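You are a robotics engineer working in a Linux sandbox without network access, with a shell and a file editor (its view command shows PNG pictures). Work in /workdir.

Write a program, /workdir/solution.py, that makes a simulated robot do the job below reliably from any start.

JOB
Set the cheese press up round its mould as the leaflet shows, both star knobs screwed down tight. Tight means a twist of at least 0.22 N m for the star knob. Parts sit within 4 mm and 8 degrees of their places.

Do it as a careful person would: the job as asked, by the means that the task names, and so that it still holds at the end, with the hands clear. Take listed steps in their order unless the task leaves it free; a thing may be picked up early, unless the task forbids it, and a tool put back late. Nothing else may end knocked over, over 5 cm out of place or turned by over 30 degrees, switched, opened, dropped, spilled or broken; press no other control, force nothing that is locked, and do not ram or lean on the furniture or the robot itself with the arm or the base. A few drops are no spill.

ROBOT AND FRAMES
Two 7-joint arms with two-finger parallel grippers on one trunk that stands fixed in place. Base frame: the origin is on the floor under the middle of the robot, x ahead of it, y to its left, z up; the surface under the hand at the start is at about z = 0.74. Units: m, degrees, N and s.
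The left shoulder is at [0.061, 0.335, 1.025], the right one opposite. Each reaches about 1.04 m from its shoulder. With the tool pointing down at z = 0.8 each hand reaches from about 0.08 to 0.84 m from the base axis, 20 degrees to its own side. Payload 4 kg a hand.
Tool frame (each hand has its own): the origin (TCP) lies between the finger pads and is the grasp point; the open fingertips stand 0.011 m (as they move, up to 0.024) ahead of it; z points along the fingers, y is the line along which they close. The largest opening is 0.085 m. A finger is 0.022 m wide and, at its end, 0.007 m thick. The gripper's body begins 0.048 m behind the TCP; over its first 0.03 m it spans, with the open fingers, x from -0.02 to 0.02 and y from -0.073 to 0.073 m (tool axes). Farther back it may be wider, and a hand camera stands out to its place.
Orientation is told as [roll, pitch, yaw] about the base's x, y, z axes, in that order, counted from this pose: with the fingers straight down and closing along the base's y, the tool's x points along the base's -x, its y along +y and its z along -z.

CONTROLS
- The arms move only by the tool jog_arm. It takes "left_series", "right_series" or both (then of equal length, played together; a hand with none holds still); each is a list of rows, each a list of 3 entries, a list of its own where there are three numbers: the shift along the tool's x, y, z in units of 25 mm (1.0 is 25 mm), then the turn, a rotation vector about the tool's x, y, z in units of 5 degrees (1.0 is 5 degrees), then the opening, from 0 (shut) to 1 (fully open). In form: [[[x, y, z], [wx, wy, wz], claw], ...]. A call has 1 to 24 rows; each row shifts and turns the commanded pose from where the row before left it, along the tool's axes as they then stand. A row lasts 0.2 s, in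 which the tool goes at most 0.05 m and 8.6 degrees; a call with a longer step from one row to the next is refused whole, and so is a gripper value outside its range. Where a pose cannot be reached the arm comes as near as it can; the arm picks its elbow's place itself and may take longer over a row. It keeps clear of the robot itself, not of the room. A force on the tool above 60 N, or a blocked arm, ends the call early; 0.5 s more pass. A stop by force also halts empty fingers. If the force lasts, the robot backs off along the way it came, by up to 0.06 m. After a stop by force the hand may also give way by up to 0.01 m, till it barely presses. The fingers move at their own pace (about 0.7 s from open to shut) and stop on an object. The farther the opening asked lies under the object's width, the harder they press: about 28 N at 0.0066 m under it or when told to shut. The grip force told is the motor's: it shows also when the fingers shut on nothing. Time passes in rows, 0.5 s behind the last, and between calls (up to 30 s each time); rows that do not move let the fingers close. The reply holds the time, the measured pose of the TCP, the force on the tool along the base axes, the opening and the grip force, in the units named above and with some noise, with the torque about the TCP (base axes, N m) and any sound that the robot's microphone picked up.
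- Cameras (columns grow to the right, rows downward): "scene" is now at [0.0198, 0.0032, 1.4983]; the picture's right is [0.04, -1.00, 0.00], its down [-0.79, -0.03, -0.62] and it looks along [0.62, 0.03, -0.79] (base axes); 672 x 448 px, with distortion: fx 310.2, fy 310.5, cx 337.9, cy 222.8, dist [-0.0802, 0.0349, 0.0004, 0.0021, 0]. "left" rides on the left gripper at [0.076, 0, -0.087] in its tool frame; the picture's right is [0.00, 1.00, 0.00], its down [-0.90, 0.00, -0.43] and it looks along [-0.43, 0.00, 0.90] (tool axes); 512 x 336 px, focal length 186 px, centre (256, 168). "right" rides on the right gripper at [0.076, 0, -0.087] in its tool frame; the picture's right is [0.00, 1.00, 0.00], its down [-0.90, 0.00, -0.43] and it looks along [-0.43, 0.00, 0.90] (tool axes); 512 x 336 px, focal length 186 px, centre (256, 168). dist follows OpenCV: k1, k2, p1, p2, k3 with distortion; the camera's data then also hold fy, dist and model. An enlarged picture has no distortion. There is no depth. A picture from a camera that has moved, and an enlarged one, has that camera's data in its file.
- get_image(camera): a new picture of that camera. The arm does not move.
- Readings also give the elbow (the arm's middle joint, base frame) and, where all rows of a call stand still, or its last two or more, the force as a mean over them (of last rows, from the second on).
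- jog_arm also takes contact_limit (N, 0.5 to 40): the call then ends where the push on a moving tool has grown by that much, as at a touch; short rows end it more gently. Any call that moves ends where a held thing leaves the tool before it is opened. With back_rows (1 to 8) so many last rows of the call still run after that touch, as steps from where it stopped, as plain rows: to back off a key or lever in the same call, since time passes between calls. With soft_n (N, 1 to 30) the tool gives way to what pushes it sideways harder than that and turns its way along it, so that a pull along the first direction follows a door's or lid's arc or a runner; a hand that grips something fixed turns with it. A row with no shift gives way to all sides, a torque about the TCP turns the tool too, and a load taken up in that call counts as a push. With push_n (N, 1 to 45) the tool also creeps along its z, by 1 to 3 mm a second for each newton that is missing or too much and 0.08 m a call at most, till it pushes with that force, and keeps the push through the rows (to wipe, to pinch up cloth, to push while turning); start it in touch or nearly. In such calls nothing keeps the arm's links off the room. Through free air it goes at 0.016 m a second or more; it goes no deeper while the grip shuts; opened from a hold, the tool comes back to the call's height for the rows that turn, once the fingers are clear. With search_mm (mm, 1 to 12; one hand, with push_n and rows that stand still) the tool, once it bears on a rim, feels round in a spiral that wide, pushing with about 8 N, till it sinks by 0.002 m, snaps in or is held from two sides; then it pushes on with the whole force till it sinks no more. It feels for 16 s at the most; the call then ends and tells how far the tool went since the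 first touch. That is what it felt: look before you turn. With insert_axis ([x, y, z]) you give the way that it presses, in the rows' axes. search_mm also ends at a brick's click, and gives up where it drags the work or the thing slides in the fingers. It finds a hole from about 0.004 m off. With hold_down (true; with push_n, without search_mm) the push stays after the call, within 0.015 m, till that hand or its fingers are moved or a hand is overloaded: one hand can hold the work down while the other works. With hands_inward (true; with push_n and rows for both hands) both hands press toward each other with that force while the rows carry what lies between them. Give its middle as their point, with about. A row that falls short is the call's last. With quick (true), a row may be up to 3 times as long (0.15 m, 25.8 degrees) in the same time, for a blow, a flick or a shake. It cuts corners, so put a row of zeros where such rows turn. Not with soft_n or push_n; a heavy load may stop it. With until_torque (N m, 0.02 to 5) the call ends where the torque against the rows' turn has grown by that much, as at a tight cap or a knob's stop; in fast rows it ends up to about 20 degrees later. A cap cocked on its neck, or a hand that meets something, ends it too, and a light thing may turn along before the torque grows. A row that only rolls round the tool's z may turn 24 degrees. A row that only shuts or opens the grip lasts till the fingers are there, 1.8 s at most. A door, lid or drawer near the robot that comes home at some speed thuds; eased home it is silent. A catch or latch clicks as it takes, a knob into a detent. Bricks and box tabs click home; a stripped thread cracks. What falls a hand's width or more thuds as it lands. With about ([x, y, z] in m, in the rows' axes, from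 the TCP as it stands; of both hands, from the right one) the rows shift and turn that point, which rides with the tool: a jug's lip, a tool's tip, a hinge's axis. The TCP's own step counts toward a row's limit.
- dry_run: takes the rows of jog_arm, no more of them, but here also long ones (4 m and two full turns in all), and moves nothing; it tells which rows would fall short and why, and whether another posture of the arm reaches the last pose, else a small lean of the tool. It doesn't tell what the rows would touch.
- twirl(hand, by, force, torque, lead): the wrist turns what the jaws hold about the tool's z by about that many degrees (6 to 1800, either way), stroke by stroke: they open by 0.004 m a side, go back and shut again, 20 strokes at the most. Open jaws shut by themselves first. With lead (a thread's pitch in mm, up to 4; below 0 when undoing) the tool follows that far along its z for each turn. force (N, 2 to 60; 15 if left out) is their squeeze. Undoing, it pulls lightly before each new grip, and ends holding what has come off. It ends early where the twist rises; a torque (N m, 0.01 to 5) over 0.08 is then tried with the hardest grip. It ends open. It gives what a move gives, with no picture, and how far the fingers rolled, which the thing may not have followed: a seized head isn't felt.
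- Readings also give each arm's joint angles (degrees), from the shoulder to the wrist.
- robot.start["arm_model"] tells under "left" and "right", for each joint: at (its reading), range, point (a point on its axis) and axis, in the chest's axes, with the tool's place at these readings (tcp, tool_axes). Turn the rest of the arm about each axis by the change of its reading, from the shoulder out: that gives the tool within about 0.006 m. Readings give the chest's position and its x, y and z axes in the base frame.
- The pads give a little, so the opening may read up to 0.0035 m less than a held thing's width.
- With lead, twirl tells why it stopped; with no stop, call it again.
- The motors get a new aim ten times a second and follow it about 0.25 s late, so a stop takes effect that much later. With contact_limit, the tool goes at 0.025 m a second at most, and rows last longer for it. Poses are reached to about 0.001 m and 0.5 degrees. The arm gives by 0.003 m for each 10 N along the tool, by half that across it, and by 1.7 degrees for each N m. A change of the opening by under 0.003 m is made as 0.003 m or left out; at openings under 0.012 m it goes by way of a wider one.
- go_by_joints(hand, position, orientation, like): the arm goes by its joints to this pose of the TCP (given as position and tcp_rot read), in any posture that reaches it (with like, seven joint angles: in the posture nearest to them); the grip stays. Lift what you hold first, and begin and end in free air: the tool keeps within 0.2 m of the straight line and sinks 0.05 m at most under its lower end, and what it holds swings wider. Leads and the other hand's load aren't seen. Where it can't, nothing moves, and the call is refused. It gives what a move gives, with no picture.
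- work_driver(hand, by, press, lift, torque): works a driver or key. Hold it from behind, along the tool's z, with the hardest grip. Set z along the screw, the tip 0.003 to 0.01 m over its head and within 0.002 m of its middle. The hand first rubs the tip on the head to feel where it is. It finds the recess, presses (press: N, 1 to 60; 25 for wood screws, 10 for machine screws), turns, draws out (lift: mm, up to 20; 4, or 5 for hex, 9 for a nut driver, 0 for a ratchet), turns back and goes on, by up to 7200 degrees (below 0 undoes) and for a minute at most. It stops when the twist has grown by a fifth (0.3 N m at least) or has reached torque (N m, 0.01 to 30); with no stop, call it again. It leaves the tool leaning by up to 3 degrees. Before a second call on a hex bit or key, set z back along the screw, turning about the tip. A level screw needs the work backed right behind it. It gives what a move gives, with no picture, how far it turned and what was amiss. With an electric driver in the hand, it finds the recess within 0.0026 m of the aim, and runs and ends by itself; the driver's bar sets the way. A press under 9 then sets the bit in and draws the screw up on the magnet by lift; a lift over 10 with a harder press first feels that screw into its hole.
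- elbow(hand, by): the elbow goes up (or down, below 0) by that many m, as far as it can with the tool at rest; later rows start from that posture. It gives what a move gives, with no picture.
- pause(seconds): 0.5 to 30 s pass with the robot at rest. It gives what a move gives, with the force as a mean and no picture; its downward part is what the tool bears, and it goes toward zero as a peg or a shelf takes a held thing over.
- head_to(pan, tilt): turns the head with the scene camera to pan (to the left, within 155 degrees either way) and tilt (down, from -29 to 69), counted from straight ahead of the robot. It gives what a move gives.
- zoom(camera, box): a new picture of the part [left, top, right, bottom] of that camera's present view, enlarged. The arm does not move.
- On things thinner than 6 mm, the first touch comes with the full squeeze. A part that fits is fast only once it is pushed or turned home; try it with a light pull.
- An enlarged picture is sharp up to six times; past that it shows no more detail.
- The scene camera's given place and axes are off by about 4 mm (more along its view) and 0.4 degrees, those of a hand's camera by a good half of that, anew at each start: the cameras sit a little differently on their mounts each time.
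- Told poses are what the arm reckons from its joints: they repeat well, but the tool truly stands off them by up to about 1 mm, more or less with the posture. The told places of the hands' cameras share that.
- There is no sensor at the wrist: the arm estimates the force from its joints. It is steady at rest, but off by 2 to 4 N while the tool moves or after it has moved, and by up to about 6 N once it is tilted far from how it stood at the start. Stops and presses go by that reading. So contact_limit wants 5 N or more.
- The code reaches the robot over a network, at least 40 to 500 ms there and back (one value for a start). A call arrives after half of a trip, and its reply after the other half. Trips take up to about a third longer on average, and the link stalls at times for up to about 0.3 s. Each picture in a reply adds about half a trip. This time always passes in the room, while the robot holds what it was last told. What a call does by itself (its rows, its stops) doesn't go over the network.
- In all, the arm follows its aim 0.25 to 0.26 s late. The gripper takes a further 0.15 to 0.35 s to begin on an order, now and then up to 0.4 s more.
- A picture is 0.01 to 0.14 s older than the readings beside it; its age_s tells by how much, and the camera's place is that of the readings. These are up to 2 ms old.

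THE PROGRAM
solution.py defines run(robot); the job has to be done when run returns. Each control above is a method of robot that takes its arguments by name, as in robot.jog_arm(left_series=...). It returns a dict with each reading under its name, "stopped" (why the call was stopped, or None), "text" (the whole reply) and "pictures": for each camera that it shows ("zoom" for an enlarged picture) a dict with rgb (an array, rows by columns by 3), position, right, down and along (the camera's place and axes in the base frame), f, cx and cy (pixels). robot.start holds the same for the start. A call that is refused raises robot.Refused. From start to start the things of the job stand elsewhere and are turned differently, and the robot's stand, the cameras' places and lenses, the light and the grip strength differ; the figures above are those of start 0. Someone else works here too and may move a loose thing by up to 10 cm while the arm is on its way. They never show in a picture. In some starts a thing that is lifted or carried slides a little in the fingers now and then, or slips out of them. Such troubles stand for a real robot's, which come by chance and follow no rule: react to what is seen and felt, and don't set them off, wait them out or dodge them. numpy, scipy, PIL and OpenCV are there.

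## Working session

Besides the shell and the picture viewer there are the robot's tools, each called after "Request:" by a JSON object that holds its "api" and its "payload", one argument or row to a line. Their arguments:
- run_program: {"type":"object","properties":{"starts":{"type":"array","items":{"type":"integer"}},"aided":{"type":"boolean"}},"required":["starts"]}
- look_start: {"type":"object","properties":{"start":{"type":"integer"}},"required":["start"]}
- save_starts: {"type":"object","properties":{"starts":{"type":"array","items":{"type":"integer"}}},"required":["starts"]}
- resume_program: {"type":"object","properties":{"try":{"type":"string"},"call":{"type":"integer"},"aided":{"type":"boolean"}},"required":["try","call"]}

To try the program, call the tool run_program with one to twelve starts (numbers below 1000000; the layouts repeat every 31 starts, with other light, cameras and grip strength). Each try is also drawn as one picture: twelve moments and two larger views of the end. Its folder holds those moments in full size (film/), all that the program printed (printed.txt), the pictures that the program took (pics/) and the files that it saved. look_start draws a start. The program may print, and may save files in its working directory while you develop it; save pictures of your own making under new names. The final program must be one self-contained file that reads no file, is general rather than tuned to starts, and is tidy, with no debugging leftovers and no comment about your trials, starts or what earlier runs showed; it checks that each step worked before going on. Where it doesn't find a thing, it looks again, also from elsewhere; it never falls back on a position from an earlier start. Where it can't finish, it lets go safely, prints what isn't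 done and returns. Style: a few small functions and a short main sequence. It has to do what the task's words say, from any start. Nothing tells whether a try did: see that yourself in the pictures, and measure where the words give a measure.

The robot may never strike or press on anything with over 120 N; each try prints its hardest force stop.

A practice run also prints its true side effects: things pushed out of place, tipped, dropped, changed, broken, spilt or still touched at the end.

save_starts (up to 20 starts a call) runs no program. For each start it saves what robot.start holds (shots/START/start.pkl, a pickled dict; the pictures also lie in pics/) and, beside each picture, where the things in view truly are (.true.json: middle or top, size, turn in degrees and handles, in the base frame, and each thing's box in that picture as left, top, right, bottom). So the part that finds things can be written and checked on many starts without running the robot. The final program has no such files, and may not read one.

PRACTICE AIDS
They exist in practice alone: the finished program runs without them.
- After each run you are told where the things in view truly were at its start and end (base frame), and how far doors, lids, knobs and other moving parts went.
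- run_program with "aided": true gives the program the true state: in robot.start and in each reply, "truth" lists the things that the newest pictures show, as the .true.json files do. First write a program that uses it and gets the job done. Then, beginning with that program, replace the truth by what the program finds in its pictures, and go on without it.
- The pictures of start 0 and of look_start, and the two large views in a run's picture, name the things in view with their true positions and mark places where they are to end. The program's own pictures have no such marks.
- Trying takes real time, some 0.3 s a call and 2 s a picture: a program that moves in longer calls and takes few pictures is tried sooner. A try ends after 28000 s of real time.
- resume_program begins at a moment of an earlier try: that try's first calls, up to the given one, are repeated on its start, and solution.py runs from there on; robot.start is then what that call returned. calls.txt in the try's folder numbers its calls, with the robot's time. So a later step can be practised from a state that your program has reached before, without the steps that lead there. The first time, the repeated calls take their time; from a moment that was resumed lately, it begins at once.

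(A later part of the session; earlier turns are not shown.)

Request:
{"api": "run_program", "payload": {
  "starts": [273,276,269,272,278,274,277,275,253,259,258,256]
}}

```text
start 273: the program ran to its end; ended at 2591 s after 978 calls; force stops 0; side effects: none; picture: runs/040_start273/film.png
truly, at the start (base frame, m): cheese press base middle [0.635, -0.01, 0.834], turned -90.0 degrees; whey tray middle [0.67, 0.175, 0.76], turned -90.0 degrees; filled cheese mould middle [0.673, -0.184, 0.775], turned 106.0 degrees; blue follower disc middle [0.645, -0.317, 0.766], turned 174.0 degrees; pusher block middle [0.674, 0.308, 0.767], turned 11.0 degrees; pale pressure bar middle [0.532, 0.037, 0.765], turned 91.0 degrees; red gauge pin middle [0.59, -0.2, 0.782], turned -90.0 degrees; spring cup middle [0.59, 0.385, 0.753], turned -140.0 degrees; steel spring middle [0.49, 0.236, 0.765], turned 52.0 degrees; spring cup middle [0.431, -0.256, 0.745], turned 72.0 degrees; steel spring middle [0.653, -0.433, 0.751], turned -180.0 degrees; dark top bar middle [0.449, 0.04, 0.758], turned -81.0 degrees; star knob middle [0.437, 0.315, 0.755], turned -65.0 degrees; star knob middle [0.57, -0.348, 0.759], turned -145.0 degrees; grey parts board middle [0.595, -0.01, 0.752], turned -90.0 degrees; cheese press leaflet middle [0.863, -0.025, 0.873], turned -91.0 degrees
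truly, at the end (base frame, m): cheese press base middle [0.672, -0.016, 0.834], turned -118.0 degrees; whey tray middle [0.672, -0.015, 0.781], turned -92.0 degrees; filled cheese mould middle [0.672, -0.015, 0.8], turned -104.0 degrees; blue follower disc middle [0.673, -0.015, 0.821], turned -91.0 degrees; pusher block middle [0.673, -0.015, 0.83], turned 89.0 degrees; pale pressure bar middle [0.638, -0.006, 0.832], turned -93.0 degrees; red gauge pin middle [0.671, -0.015, 0.879], turned 45.0 degrees; spring cup middle [0.71, 0.056, 0.864], turned 164.0 degrees; steel spring middle [0.71, 0.056, 0.878], turned 124.0 degrees; spring cup middle [0.633, -0.089, 0.864], turned -43.0 degrees; steel spring middle [0.633, -0.088, 0.878], turned -32.0 degrees; dark top bar middle [0.671, -0.016, 0.853], turned -119.0 degrees; star knob middle [0.436, 0.315, 0.754], turned -64.0 degrees; star knob middle [0.57, -0.348, 0.759], turned -145.0 degrees
Trying again: the pale bar is caught.
Trying again: the pale bar is not where it was expected.
Trying again: the base is not where it was.
Trying again: the spring does not sit right.
Trying again: the dark bar is not to be seen.
Trying again: the dark bar is not where it was expected.
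Trying again: the dark bar is not where it was expected.
Trying again: no way was found to take the dark bar.
Trying again: the dark bar is not where it was expected.
Trying again: the dark bar is not where it was expected.
Trying again: no way was found to take the dark bar.
Trying again: the dark bar is not where it was expected.
Trying again: the dark bar is not where it was expected.
Trying again: the dark bar is not where it was expected.
Trying again: the dark bar is not where it was expected.
Trying again: the dark bar is not where it was expected.
Not done: the dark bar could not be put in its place. The knobs are not tight. Parts not in place: dark bar, knob, knob.
real 5335.787581443787 cpu 1026.730388634

start 276: the program ran to its end; ended at 2316 s after 732 calls; force stops 0; side effects: none; picture: runs/040_start276/film.png
truly, at the start (base frame, m): cheese press base middle [0.69, -0.04, 0.834], turned -89.0 degrees; whey tray middle [0.65, 0.333, 0.76], turned -115.0 degrees; filled cheese mould middle [0.761, -0.231, 0.775], turned 86.0 degrees; blue follower disc middle [0.631, -0.405, 0.766], turned -70.0 degrees; pusher block middle [0.789, 0.298, 0.767], turned -24.0 degrees; pale pressure bar middle [0.588, -0.041, 0.765], turned -89.0 degrees; red gauge pin middle [0.647, -0.23, 0.782], turned -89.0 degrees; spring cup middle [0.494, 0.166, 0.753], turned -81.0 degrees; steel spring middle [0.683, 0.154, 0.765], turned -127.0 degrees; spring cup middle [0.586, -0.219, 0.755], turned 146.0 degrees; steel spring middle [0.681, -0.337, 0.765], turned 175.0 degrees; dark top bar middle [0.535, -0.041, 0.764], turned -89.0 degrees; star knob middle [0.488, 0.242, 0.754], turned 61.0 degrees; star knob middle [0.733, -0.413,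 0.759], turned 26.0 degrees; grey parts board middle [0.65, -0.04, 0.752], turned -89.0 degrees
truly, at the end (base frame, m): cheese press base middle [0.651, 0.024, 0.837], turned -8.0 degrees; whey tray middle [0.65, 0.025, 0.784], turned 52.0 degrees; filled cheese mould middle [0.651, 0.025, 0.803], turned -113.0 degrees; blue follower disc middle [0.652, 0.024, 0.824], turned 81.0 degrees; pusher block middle [0.652, 0.023, 0.833], turned 35.0 degrees; pale pressure bar middle [0.583, -0.041, 0.785], turned -94.0 degrees; red gauge pin middle [0.647, -0.23, 0.782], turned -89.0 degrees; spring cup middle [0.493, 0.167, 0.752], turned -79.0 degrees; steel spring middle [0.683, 0.154, 0.765], turned -127.0 degrees; spring cup middle [0.586, -0.219, 0.755], turned 146.0 degrees; steel spring middle [0.681, -0.337, 0.765], turned 175.0 degrees; dark top bar middle [0.525, -0.043, 0.764], turned -81.0 degrees; star knob middle [0.487, 0.242, 0.753], turned 62.0 degrees; star knob middle [0.733, -0.413, 0.759], turned 26.0 degrees
Trying again: the pale bar does not go in.
Trying again: the pale bar does not go in.
Trying again: no way was found to take the pale bar.
Trying again: the pale bar is not where it was expected.
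Trying again: no way was found to take the pale bar.
Trying again: no way was found to take the pale bar.
Trying again: the pale bar is not where it was expected.
Trying again: no way was found to take the pale bar.
Trying again: the pale bar is not where it was expected.
Trying again: the pale bar is not where it was expected.
Trying again: no way was found to take the pale bar.
Trying again: the pale bar is not where it was expected.
Not done: the pale bar could not be put in its place. The knobs are not tight. Parts not in place: pale bar, spring cup, spring cup, spring, spring, pin, dark bar, knob, knob.
real 4835.479047298431 cpu 849.603011017

start 269: the program ran to its end; ended at 2188 s after 982 calls; force stops 0; side effects: none; picture: runs/040_start269/film.png
truly, at the start (base frame, m): cheese press base middle [0.735, -0.01, 0.834], turned -90.0 degrees; whey tray middle [0.77, 0.175, 0.76], turned -90.0 degrees; filled cheese mould middle [0.78, -0.195, 0.775], turned -90.0 degrees; blue follower disc middle [0.567, -0.278, 0.766], turned -95.0 degrees; pusher block middle [0.787, 0.337, 0.767], turned 95.0 degrees; pale pressure bar middle [0.633, -0.01, 0.765], turned -90.0 degrees; red gauge pin middle [0.69, -0.2, 0.782], turned -90.0 degrees; spring cup middle [0.673, 0.157, 0.755], turned 127.0 degrees; steel spring middle [0.595, 0.354, 0.765], turned -133.0 degrees; spring cup middle [0.692, -0.164, 0.755], turned 53.0 degrees; steel spring middle [0.625, -0.277, 0.765], turned -168.0 degrees; dark top bar middle [0.582, -0.035, 0.764], turned 96.0 degrees; star knob middle [0.609, 0.165, 0.759], turned -145.0 degrees; star knob middle [0.787, -0.366, 0.759], turned -177.0 degrees; grey parts board middle [0.695, -0.01, 0.752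], turned -90.0 degrees
truly, at the end (base frame, m): cheese press base middle [0.721, -0.013, 0.834], turned -99.0 degrees; whey tray middle [0.722, -0.014, 0.781], turned -50.0 degrees; filled cheese mould middle [0.722, -0.014, 0.799], turned -52.0 degrees; blue follower disc middle [0.721, -0.013, 0.82], turned -173.0 degrees; pusher block middle [0.721, -0.014, 0.829], turned 131.0 degrees; pale pressure bar middle [0.721, -0.013, 0.853], turned -99.0 degrees; red gauge pin middle [0.721, -0.013, 0.881], turned -33.0 degrees; spring cup middle [0.734, 0.068, 0.865], turned 124.0 degrees; steel spring middle [0.733, 0.068, 0.879], turned -94.0 degrees; spring cup middle [0.709, -0.094, 0.865], turned 3.0 degrees; steel spring middle [0.708, -0.093, 0.879], turned -87.0 degrees; dark top bar middle [0.721, -0.013, 0.9], turned 82.0 degrees; star knob middle [0.734, 0.068, 0.915], turned -62.0 degrees; star knob middle [0.709, -0.094, 0.915], turned 138.0 degrees
Trying again: the spring does not sit right.
The press is set up and both knobs are tight.
real 5559.267966508865 cpu 631.420107861

start 272: the program ran to its end; ended at 2566 s after 957 calls; force stops 0; side effects: none; picture: runs/040_start272/film.png
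truly, at the start (base frame, m): cheese press base middle [0.685, -0.014, 0.834], turned -88.0 degrees; whey tray middle [0.714, 0.172, 0.76], turned -88.0 degrees; filled cheese mould middle [0.736, -0.197, 0.775], turned -88.0 degrees; blue follower disc middle [0.784, -0.374, 0.766], turned 149.0 degrees; pusher block middle [0.777, 0.305, 0.767], turned 29.0 degrees; pale pressure bar middle [0.583, -0.017, 0.765], turned -88.0 degrees; red gauge pin middle [0.647, -0.205, 0.782], turned -88.0 degrees; spring cup middle [0.563, 0.208, 0.755], turned -179.0 degrees; steel spring middle [0.497, 0.357, 0.765], turned -169.0 degrees; spring cup middle [0.614, -0.218, 0.755], turned -87.0 degrees; steel spring middle [0.772, -0.289, 0.765], turned 62.0 degrees; dark top bar middle [0.511, -0.076, 0.761], turned -91.0 degrees; star knob middle [0.475, 0.222, 0.751], turned 135.0 degrees; star knob middle [0.545, -0.403, 0.759], turned 149.0 degrees; grey parts board middle [0.645, -0.015, 0.752], turned -88.0 degrees
truly, at the end (base frame, m): cheese press base middle [0.697, -0.01, 0.834], turned -78.0 degrees; whey tray middle [0.697, -0.011, 0.781], turned -40.0 degrees; filled cheese mould middle [0.697, -0.011, 0.8], turned 12.0 degrees; blue follower disc middle [0.697, -0.012, 0.821], turned -142.0 degrees; pusher block middle [0.697, -0.012, 0.83], turned 64.0 degrees; pale pressure bar middle [0.66, -0.009, 0.832], turned -105.0 degrees; red gauge pin middle [0.696, -0.009, 0.879], turned -154.0 degrees; spring cup middle [0.681, 0.07, 0.864], turned 56.0 degrees; steel spring middle [0.681, 0.071, 0.878], turned -153.0 degrees; spring cup middle [0.714, -0.091, 0.864], turned -108.0 degrees; steel spring middle [0.713, -0.091, 0.878], turned 123.0 degrees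; dark top bar middle [0.697, -0.01, 0.853], turned 102.0 degrees; star knob middle [0.475, 0.222, 0.751], turned 135.0 degrees; star knob middle [0.545, -0.403, 0.759], turned 149.0 degrees
Trying again: the pale bar is caught.
Trying again: the pale bar is not where it was expected.
Trying again: the pale bar is not where it was expected.
Trying again: the spring does not sit right.
Trying again: the dark bar is not to be seen.
Trying again: the dark bar is not where it was expected.
Trying again: the dark bar is not where it was expected.
Trying again: the dark bar is not where it was expected.
Trying again: the dark bar is not where it was expected.
Trying again: the dark bar is not where it was expected.
Trying again: no way was found to take the dark bar.
Trying again: the dark bar is not where it was expected.
Trying again: the dark bar is not where it was expected.
Trying again: the dark bar is not where it was expected.
Trying again: the dark bar is not where it was expected.
Trying again: the dark bar is not where it was expected.
Not done: the dark bar could not be put in its place. The knobs are not tight. Parts not in place: dark bar, knob, knob.
real 5220.764588594437 cpu 1030.958109539

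start 278: the program ran to its end; ended at 2173 s after 833 calls; force stops 1, the hardest at 83 N; side effects: none; picture: runs/040_start278/film.png
truly, at the start (base frame, m): cheese press base middle [0.64, -0.013, 0.834], turned -90.0 degrees; whey tray middle [0.669, 0.195, 0.76], turned 3.0 degrees; filled cheese mould middle [0.7, -0.176, 0.775], turned 16.0 degrees; blue follower disc middle [0.729, -0.331, 0.766], turned 5.0 degrees; pusher block middle [0.719, 0.296, 0.767], turned 33.0 degrees; pale pressure bar middle [0.538, -0.014, 0.765], turned -90.0 degrees; red gauge pin middle [0.597, -0.203, 0.782], turned -90.0 degrees; spring cup middle [0.451, 0.279, 0.755], turned 41.0 degrees; steel spring middle [0.492, 0.212, 0.765], turned 55.0 degrees; spring cup middle [0.537, -0.167, 0.755], turned -50.0 degrees; steel spring middle [0.623, -0.363, 0.765], turned -33.0 degrees; dark top bar middle [0.485, -0.014, 0.764], turned -90.0 degrees; star knob middle [0.644, 0.345, 0.759], turned -14.0 degrees; star knob middle [0.533, -0.31, 0.759], turned 10.0 degrees; grey parts board middle [0.6, -0.013, 0.752], turned -90.0 degrees
truly, at the end (base frame, m): cheese press base middle [0.54, -0.026, 0.839], turned -125.0 degrees; whey tray middle [0.539, -0.026, 0.786], turned 23.0 degrees; filled cheese mould middle [0.539, -0.027, 0.805], turned 28.0 degrees; blue follower disc middle [0.538, -0.027, 0.826], turned 23.0 degrees; pusher block middle [0.538, -0.027, 0.835], turned -135.0 degrees; pale pressure bar middle [0.539, -0.026, 0.859], turned -125.0 degrees; red gauge pin middle [0.698, -0.081, 0.754], turned -116.0 degrees; spring cup middle [0.587, 0.042, 0.871], turned -154.0 degrees; steel spring middle [0.588, 0.042,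 0.885], turned 29.0 degrees; spring cup middle [0.493, -0.094, 0.871], turned -153.0 degrees; steel spring middle [0.492, -0.094, 0.885], turned 88.0 degrees; dark top bar middle [0.501, 0.018, 0.82], turned 5.0 degrees; star knob middle [0.643, 0.345, 0.759], turned -14.0 degrees; star knob middle [0.533, -0.31, 0.759], turned 10.0 degrees
Trying again: the spring does not sit right.
Trying again: the base is not where it was.
Trying again: the dark bar is not where it was expected.
Trying again: the dark bar is not where it was expected.
Trying again: the dark bar is not where it was expected.
Trying again: the dark bar is not where it was expected.
Trying again: the dark bar is not where it was expected.
Trying again: the dark bar is not where it was expected.
Trying again: the dark bar is not where it was expected.
Trying again: the dark bar is not where it was expected.
Trying again: no way was found to take the dark bar.
Trying again: the dark bar is not where it was expected.
Trying again: the dark bar is not where it was expected.
Not done: the dark bar could not be put in its place. The knobs are not tight. Parts not in place: dark bar, knob, knob.
real 4898.1056497097015 cpu 920.045363256

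start 274: the program ran to its end; ended at 2157 s after 820 calls; force stops 0; side effects: none; picture: runs/040_start274/film.png
truly, at the start (base frame, m): cheese press base middle [0.635, 0.04, 0.834], turned -90.0 degrees; whey tray middle [0.67, 0.225, 0.76], turned -90.0 degrees; filled cheese mould middle [0.707, -0.15, 0.775], turned 67.0 degrees; blue follower disc middle [0.622, -0.316, 0.766], turned -102.0 degrees; pusher block middle [0.766, 0.309, 0.757], turned -50.0 degrees; pale pressure bar middle [0.533, 0.04, 0.765], turned -90.0 degrees; red gauge pin middle [0.59, -0.15, 0.782], turned -90.0 degrees; spring cup middle [0.553, 0.322, 0.755], turned -5.0 degrees; steel spring middle [0.621, 0.353, 0.765], turned 61.0 degrees; spring cup middle [0.431, -0.235, 0.745], turned -138.0 degrees; steel spring middle [0.523, -0.337, 0.765], turned 38.0 degrees; dark top bar middle [0.435, 0.146, 0.752], turned -88.0 degrees; star knob middle [0.512, 0.387, 0.759], turned 143.0 degrees; star knob middle [0.721, -0.321, 0.759], turned -93.0 degrees; grey parts board middle [0.595, 0.04, 0.752], turned -90.0 degrees
truly, at the end (base frame, m): cheese press base middle [0.623, 0.035, 0.834], turned -101.0 degrees; whey tray middle [0.623, 0.034, 0.781], turned -72.0 degrees; filled cheese mould middle [0.623, 0.034, 0.799], turned 102.0 degrees; blue follower disc middle [0.623, 0.035, 0.82], turned -3.0 degrees; pusher block middle [0.623, 0.034, 0.829], turned -140.0 degrees; pale pressure bar middle [0.623, 0.035, 0.853], turned -100.0 degrees; red gauge pin middle [0.623, 0.035, 0.881], turned -166.0 degrees; spring cup middle [0.638, 0.116, 0.865], turned -105.0 degrees; steel spring middle [0.638, 0.116, 0.879], turned 116.0 degrees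; spring cup middle [0.609, -0.045, 0.865], turned 139.0 degrees; steel spring middle [0.608, -0.045, 0.879], turned 94.0 degrees; dark top bar middle [0.622, 0.035, 0.9], turned 80.0 degrees; star knob middle [0.638, 0.116, 0.915], turned 70.0 degrees; star knob middle [0.608, -0.046, 0.915], turned 0.0 degrees
Trying again: the spring does not sit right.
Trying again: the fingers met something beside the dark bar.
Trying again: the knob slipped out.
The press is set up and both knobs are tight.
real 5370.389013767242 cpu 580.32330772

start 277: the program ran to its end; ended at 2635 s after 947 calls; force stops 0; side effects: none; picture: runs/040_start277/film.png
truly, at the start (base frame, m): cheese press base middle [0.585, -0.01, 0.834], turned -90.0 degrees; whey tray middle [0.559, 0.176, 0.76], turned -96.0 degrees; filled cheese mould middle [0.621, -0.174, 0.775], turned 70.0 degrees; blue follower disc middle [0.674, -0.399, 0.766], turned 109.0 degrees; pusher block middle [0.684, 0.298, 0.767], turned -135.0 degrees; pale pressure bar middle [0.483, -0.01, 0.765], turned -90.0 degrees; red gauge pin middle [0.54, -0.2, 0.782], turned -90.0 degrees; spring cup middle [0.478, -0.169, 0.755], turned -13.0 degrees; steel spring middle [0.614, 0.378, 0.765], turned -36.0 degrees; spring cup middle [0.389, -0.143, 0.752], turned -99.0 degrees; steel spring middle [0.462, -0.43, 0.751], turned -179.0 degrees; dark top bar middle [0.43, -0.01, 0.764], turned -90.0 degrees; star knob middle [0.511, 0.391, 0.751], turned 17.0 degrees; star knob middle [0.633, -0.299, 0.759], turned -151.0 degrees; grey parts board middle [0.545, -0.01, 0.752], turned -90.0 degrees; cheese press leaflet middle [0.822, 0.005, 0.873], turned -88.0 degrees
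truly, at the end (base frame, m): cheese press base middle [0.562, -0.044, 0.837], turned -108.0 degrees; whey tray middle [0.56, -0.044, 0.784], turned -149.0 degrees; filled cheese mould middle [0.561, -0.045, 0.802], turned -134.0 degrees; blue follower disc middle [0.563, -0.046, 0.823], turned 46.0 degrees; pusher block middle [0.563, -0.046, 0.832], turned 86.0 degrees; pale pressure bar middle [0.555, -0.041, 0.857], turned -115.0 degrees; red gauge pin middle [0.54, -0.2, 0.782], turned -90.0 degrees; spring cup middle [0.539, -0.123, 0.866], turned 16.0 degrees; steel spring middle [0.614, 0.378, 0.765], turned -36.0 degrees; spring cup middle [0.59, 0.033, 0.868], turned -139.0 degrees; steel spring middle [0.462, -0.43, 0.751], turned -179.0 degrees; dark top bar middle [0.43, -0.01, 0.764], turned -90.0 degrees; star knob middle [0.511, 0.391, 0.751], turned 18.0 degrees; star knob middle [0.633, -0.299, 0.759], turned -151.0 degrees
Trying again: the base is not where it was.
Trying again: the spring cup does not sit right.
Trying again: the base is not where it was.
Trying again: the spring cup does not go in.
Trying again: the spring cup does not sit right.
Trying again: the spring cup does not sit right.
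Trying again: the spring cup does not go in.
Trying again: the fingers missed the spring cup.
Trying again: the spring cup does not sit right.
Trying again: the spring cup does not sit right.
Trying again: the base is not where it was.
Trying again: the spring cup does not sit right.
Trying again: the fingers missed the spring cup.
Trying again: the spring cup does not sit right.
Trying again: the fingers missed the spring cup.
Not done: the spring cup could not be put in its place. The knobs are not tight. Parts not in place: spring cup, spring, spring, pin, dark bar, knob, knob.
real 5662.7102382183075 cpu 1034.31949158

start 275: the program ran to its end; ended at 2172 s after 869 calls; force stops 0; side effects: none; picture: runs/040_start275/film.png
truly, at the start (base frame, m): cheese press base middle [0.688, 0.029, 0.834], turned -90.0 degrees; whey tray middle [0.704, 0.227, 0.76], turned 105.0 degrees; filled cheese mould middle [0.75, -0.173, 0.775], turned -167.0 degrees; blue follower disc middle [0.764, -0.336, 0.766], turned -61.0 degrees; pusher block middle [0.758, 0.339, 0.767], turned -151.0 degrees; pale pressure bar middle [0.586, 0.029, 0.765], turned -90.0 degrees; red gauge pin middle [0.642, -0.161, 0.782], turned -90.0 degrees; spring cup middle [0.565, 0.3, 0.755], turned 86.0 degrees; steel spring middle [0.505, 0.24, 0.765], turned -62.0 degrees; spring cup middle [0.489, -0.182, 0.751], turned -169.0 degrees; steel spring middle [0.783, -0.252, 0.765], turned 75.0 degrees; dark top bar middle [0.533, 0.029, 0.764], turned -90.0 degrees; star knob middle [0.55, 0.395, 0.759], turned 20.0 degrees; star knob middle [0.572, -0.311, 0.759], turned -135.0 degrees; grey parts board middle [0.648, 0.029, 0.752], turned -90.0 degrees
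truly, at the end (base frame, m): cheese press base middle [0.673, 0.024, 0.834], turned -98.0 degrees; whey tray middle [0.673, 0.023, 0.781], turned 135.0 degrees; filled cheese mould middle [0.673, 0.023, 0.799], turned -100.0 degrees; blue follower disc middle [0.672, 0.023, 0.82], turned 15.0 degrees; pusher block middle [0.671, 0.022, 0.829], turned -98.0 degrees; pale pressure bar middle [0.673, 0.024, 0.853], turned -98.0 degrees; red gauge pin middle [0.673, 0.024, 0.881], turned -18.0 degrees; spring cup middle [0.685, 0.104, 0.865], turned 177.0 degrees; steel spring middle [0.684, 0.104, 0.879], turned -105.0 degrees; spring cup middle [0.662, -0.058, 0.865], turned 37.0 degrees; steel spring middle [0.662, -0.057, 0.879], turned 83.0 degrees; dark top bar middle [0.673, 0.024, 0.9], turned -98.0 degrees; star knob middle [0.685, 0.105, 0.915], turned -134.0 degrees; star knob middle [0.661, -0.057, 0.915], turned -134.0 degrees
Trying again: the spring does not sit right.
The press is set up and both knobs are tight.
real 5531.702800035477 cpu 577.786256176

start 253: the program ran to its end; ended at 2895 s after 1058 calls; force stops 0; side effects: none; picture: runs/040_start253/film.png
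truly, at the start (base frame, m): cheese press base middle [0.735, 0.07, 0.834], turned -90.0 degrees; whey tray middle [0.77, 0.255, 0.76], turned -90.0 degrees; filled cheese mould middle [0.78, -0.115, 0.775], turned -90.0 degrees; blue follower disc middle [0.712, -0.24, 0.766], turned -10.0 degrees; pusher block middle [0.771, 0.423, 0.767], turned 141.0 degrees; pale pressure bar middle [0.633, 0.069, 0.765], turned -90.0 degrees; red gauge pin middle [0.69, -0.121, 0.782], turned -90.0 degrees; spring cup middle [0.687, 0.301, 0.755], turned -64.0 degrees; steel spring middle [0.661, 0.405, 0.765], turned -17.0 degrees; spring cup middle [0.653, -0.134, 0.755], turned 47.0 degrees; steel spring middle [0.785, -0.282, 0.765], turned -103.0 degrees; dark top bar middle [0.58, 0.069, 0.764], turned -90.0 degrees; star knob middle [0.582, 0.33, 0.759], turned -131.0 degrees; star knob middle [0.688, -0.331, 0.751], turned 128.0 degrees; grey parts board middle [0.695, 0.069, 0.752], turned -90.0 degrees
truly, at the end (base frame, m): cheese press base middle [0.697, 0.022, 0.837], turned -123.0 degrees; whey tray middle [0.695, 0.023, 0.784], turned -111.0 degrees; filled cheese mould middle [0.696, 0.022, 0.803], turned -100.0 degrees; blue follower disc middle [0.697, 0.02, 0.824], turned 67.0 degrees; pusher block middle [0.697, 0.019, 0.833], turned 113.0 degrees; pale pressure bar middle [0.622, 0.075, 0.777], turned -93.0 degrees; red gauge pin middle [0.69, -0.121, 0.782], turned -90.0 degrees; spring cup middle [0.687, 0.301, 0.755], turned -64.0 degrees; steel spring middle [0.662, 0.405, 0.765], turned -17.0 degrees; spring cup middle [0.653, -0.134, 0.755], turned 47.0 degrees; steel spring middle [0.785, -0.282, 0.765], turned -103.0 degrees; dark top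 bar middle [0.573, 0.07, 0.764], turned -92.0 degrees; star knob middle [0.582, 0.33, 0.759], turned -131.0 degrees; star knob middle [0.688, -0.332, 0.751], turned 127.0 degrees
Trying again: the base is not where it was.
Trying again: the pale bar does not go in.
Trying again: the pale bar does not go in.
Trying again: the base is not where it was.
Trying again: the base is not where it was.
Trying again: the pale bar does not go in.
Trying again: the pale bar does not go in.
Trying again: the base is not where it was.
Trying again: the base is not where it was.
Trying again: the pale bar does not go in.
Trying again: the pale bar does not go in.
Trying again: the base is not where it was.
Not done: the pale bar could not be put in its place. The knobs are not tight. Parts not in place: pale bar, spring cup, spring cup, spring, spring, pin, dark bar, knob, knob.
real 6076.721724748611 cpu 987.286337537

start 259: the program ran to its end; ended at 2054 s after 800 calls; force stops 0; side effects: none; picture: runs/040_start259/film.png
truly, at the start (base frame, m): cheese press base middle [0.735, 0.09, 0.834], turned -90.0 degrees; whey tray middle [0.77, 0.275, 0.76], turned -90.0 degrees; filled cheese mould middle [0.804, -0.11, 0.775], turned -67.0 degrees; blue follower disc middle [0.601, -0.219, 0.766], turned 23.0 degrees; pusher block middle [0.879, 0.389, 0.757], turned 39.0 degrees; pale pressure bar middle [0.633, 0.09, 0.765], turned -90.0 degrees; red gauge pin middle [0.69, -0.1, 0.782], turned -90.0 degrees; spring cup middle [0.537, 0.285, 0.751], turned 142.0 degrees; steel spring middle [0.663, 0.275, 0.765], turned 71.0 degrees; spring cup middle [0.537, -0.141, 0.751], turned -51.0 degrees; steel spring middle [0.583, -0.142, 0.765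], turned -137.0 degrees; dark top bar middle [0.51, 0.121, 0.746], turned -86.0 degrees; star knob middle [0.691, 0.45, 0.759], turned 14.0 degrees; star knob middle [0.757, -0.298, 0.759], turned -48.0 degrees; grey parts board middle [0.695, 0.09, 0.752], turned -90.0 degrees
truly, at the end (base frame, m): cheese press base middle [0.735, 0.087, 0.834], turned -93.0 degrees; whey tray middle [0.735, 0.086, 0.781], turned -72.0 degrees; filled cheese mould middle [0.734, 0.087, 0.8], turned -38.0 degrees; blue follower disc middle [0.734, 0.087, 0.821], turned 111.0 degrees; pusher block middle [0.733, 0.086, 0.83], turned 76.0 degrees; pale pressure bar middle [0.735, 0.088, 0.854], turned -93.0 degrees; red gauge pin middle [0.634, -0.089, 0.754], turned -44.0 degrees; spring cup middle [0.739, 0.169, 0.866], turned -142.0 degrees; steel spring middle [0.738, 0.169, 0.88], turned 34.0 degrees; spring cup middle [0.73, 0.006, 0.866], turned 163.0 degrees; steel spring middle [0.73, 0.006, 0.88], turned -66.0 degrees; dark top bar middle [0.51, 0.121, 0.746], turned -86.0 degrees; star knob middle [0.691, 0.45, 0.759], turned 14.0 degrees; star knob middle [0.757, -0.298, 0.759], turned -48.0 degrees
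Trying again: the spring does not sit right.
Trying again: the pin slipped out.
Trying again: the pin is not where it was expected.
Trying again: the pin is not where it was expected.
Trying again: the pin is not where it was expected.
Trying again: the pin is not where it was expected.
Trying again: the pin is not where it was expected.
Trying again: the pin is not where it was expected.
Trying again: the fingers missed the pin.
Trying again: the pin is not where it was expected.
Trying again: the pin is not where it was expected.
Trying again: the pin is not where it was expected.
Trying again: the pin is not where it was expected.
Not done: the pin could not be put in its place. The knobs are not tight. Parts not in place: pin, dark bar, knob, knob.
real 4192.833631038666 cpu 683.997565354

start 258: the program ran to its end; ended at 2285 s after 896 calls; force stops 0; side effects: none; picture: runs/040_start258/film.png
truly, at the start (base frame, m): cheese press base middle [0.585, -0.11, 0.834], turned -90.0 degrees; whey tray middle [0.62, 0.075, 0.76], turned -90.0 degrees; filled cheese mould middle [0.63, -0.295, 0.775], turned -90.0 degrees; blue follower disc middle [0.601, -0.399, 0.766], turned -26.0 degrees; pusher block middle [0.644, 0.269, 0.767], turned -75.0 degrees; pale pressure bar middle [0.483, -0.11, 0.765], turned -90.0 degrees; red gauge pin middle [0.54, -0.3, 0.782], turned -90.0 degrees; spring cup middle [0.541, -0.259, 0.755], turned 173.0 degrees; steel spring middle [0.489, 0.12, 0.765], turned 50.0 degrees; spring cup middle [0.407, -0.26, 0.755], turned 15.0 degrees; steel spring middle [0.64, -0.478, 0.765], turned 56.0 degrees; dark top bar middle [0.43, -0.11, 0.764], turned -90.0 degrees; star knob middle [0.423, 0.129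, 0.759], turned -174.0 degrees; star knob middle [0.549, -0.48, 0.759], turned 46.0 degrees; grey parts board middle [0.545, -0.11, 0.752], turned -90.0 degrees; cheese press leaflet middle [0.823, -0.132, 0.873], turned -88.0 degrees
truly, at the end (base frame, m): cheese press base middle [0.588, -0.113, 0.834], turned -93.0 degrees; whey tray middle [0.587, -0.114, 0.781], turned -1.0 degrees; filled cheese mould middle [0.587, -0.115, 0.799], turned 133.0 degrees; blue follower disc middle [0.587, -0.115, 0.82], turned -125.0 degrees; pusher block middle [0.587, -0.115, 0.829], turned -78.0 degrees; pale pressure bar middle [0.589, -0.113, 0.853], turned -93.0 degrees; red gauge pin middle [0.589, -0.113, 0.881], turned -112.0 degrees; spring cup middle [0.592, -0.031, 0.865], turned -180.0 degrees; steel spring middle [0.592, -0.031, 0.879], turned -95.0 degrees; spring cup middle [0.585, -0.195, 0.865], turned -53.0 degrees; steel spring middle [0.584, -0.194, 0.879], turned 41.0 degrees; dark top bar middle [0.588, -0.114, 0.9], turned -92.0 degrees; star knob middle [0.593, -0.031, 0.915], turned 110.0 degrees; star knob middle [0.584, -0.195, 0.915], turned 59.0 degrees
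Trying again: the follower is not where it was expected.
Trying again: the spring slipped out.
Trying again: the left arm was stopped on its way.
Trying again: the left arm was stopped on its way.
Trying again: the left arm was stopped on its way.
The press is set up and both knobs are tight.
real 5490.275089263916 cpu 696.861223731

start 256: the program ran to its end; ended at 1977 s after 807 calls; force stops 0; side effects: none; picture: runs/040_start256/film.png
truly, at the start (base frame, m): cheese press base middle [0.627, 0.031, 0.834], turned -88.0 degrees; whey tray middle [0.579, 0.363, 0.76], turned 176.0 degrees; filled cheese mould middle [0.677, -0.152, 0.775], turned -88.0 degrees; blue follower disc middle [0.577, -0.351, 0.766], turned 37.0 degrees; pusher block middle [0.788, 0.296, 0.757], turned 88.0 degrees; pale pressure bar middle [0.525, 0.028, 0.765], turned -88.0 degrees; red gauge pin middle [0.587, -0.16, 0.782], turned -88.0 degrees; spring cup middle [0.495, 0.299, 0.755], turned -1.0 degrees; steel spring middle [0.483, -0.003, 0.765], turned 124.0 degrees; spring cup middle [0.545, -0.135, 0.755], turned -148.0 degrees; steel spring middle [0.731, -0.3, 0.765], turned 76.0 degrees; dark top bar middle [0.416, -0.066, 0.746], turned -86.0 degrees; star knob middle [0.553, 0.225, 0.759], turned -157.0 degrees; star knob middle [0.578, -0.26, 0.759], turned -179.0 degrees; grey parts board middle [0.587, 0.03, 0.752], turned -88.0 degrees
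truly, at the end (base frame, m): cheese press base middle [0.613, 0.026, 0.834], turned -97.0 degrees; whey tray middle [0.613, 0.026, 0.781], turned 119.0 degrees; filled cheese mould middle [0.613, 0.026, 0.799], turned 117.0 degrees; blue follower disc middle [0.614, 0.026, 0.82], turned 128.0 degrees; pusher block middle [0.613, 0.026, 0.829], turned 71.0 degrees; pale pressure bar middle [0.613, 0.026, 0.853], turned 83.0 degrees; red gauge pin middle [0.613, 0.026, 0.881], turned -1.0 degrees; spring cup middle [0.623, 0.107, 0.865], turned -84.0 degrees; steel spring middle [0.623, 0.107, 0.879], turned -84.0 degrees; spring cup middle [0.603, -0.056, 0.865], turned -11.0 degrees; steel spring middle [0.603, -0.055, 0.879], turned 107.0 degrees; dark top bar middle [0.613, 0.026, 0.9], turned 83.0 degrees; star knob middle [0.624, 0.107, 0.915], turned -72.0 degrees; star knob middle [0.603, -0.056, 0.915], turned -126.0 degrees
Trying again: the spring does not sit right.
The press is set up and both knobs are tight.
real 5083.657851219177 cpu 550.183793786
```

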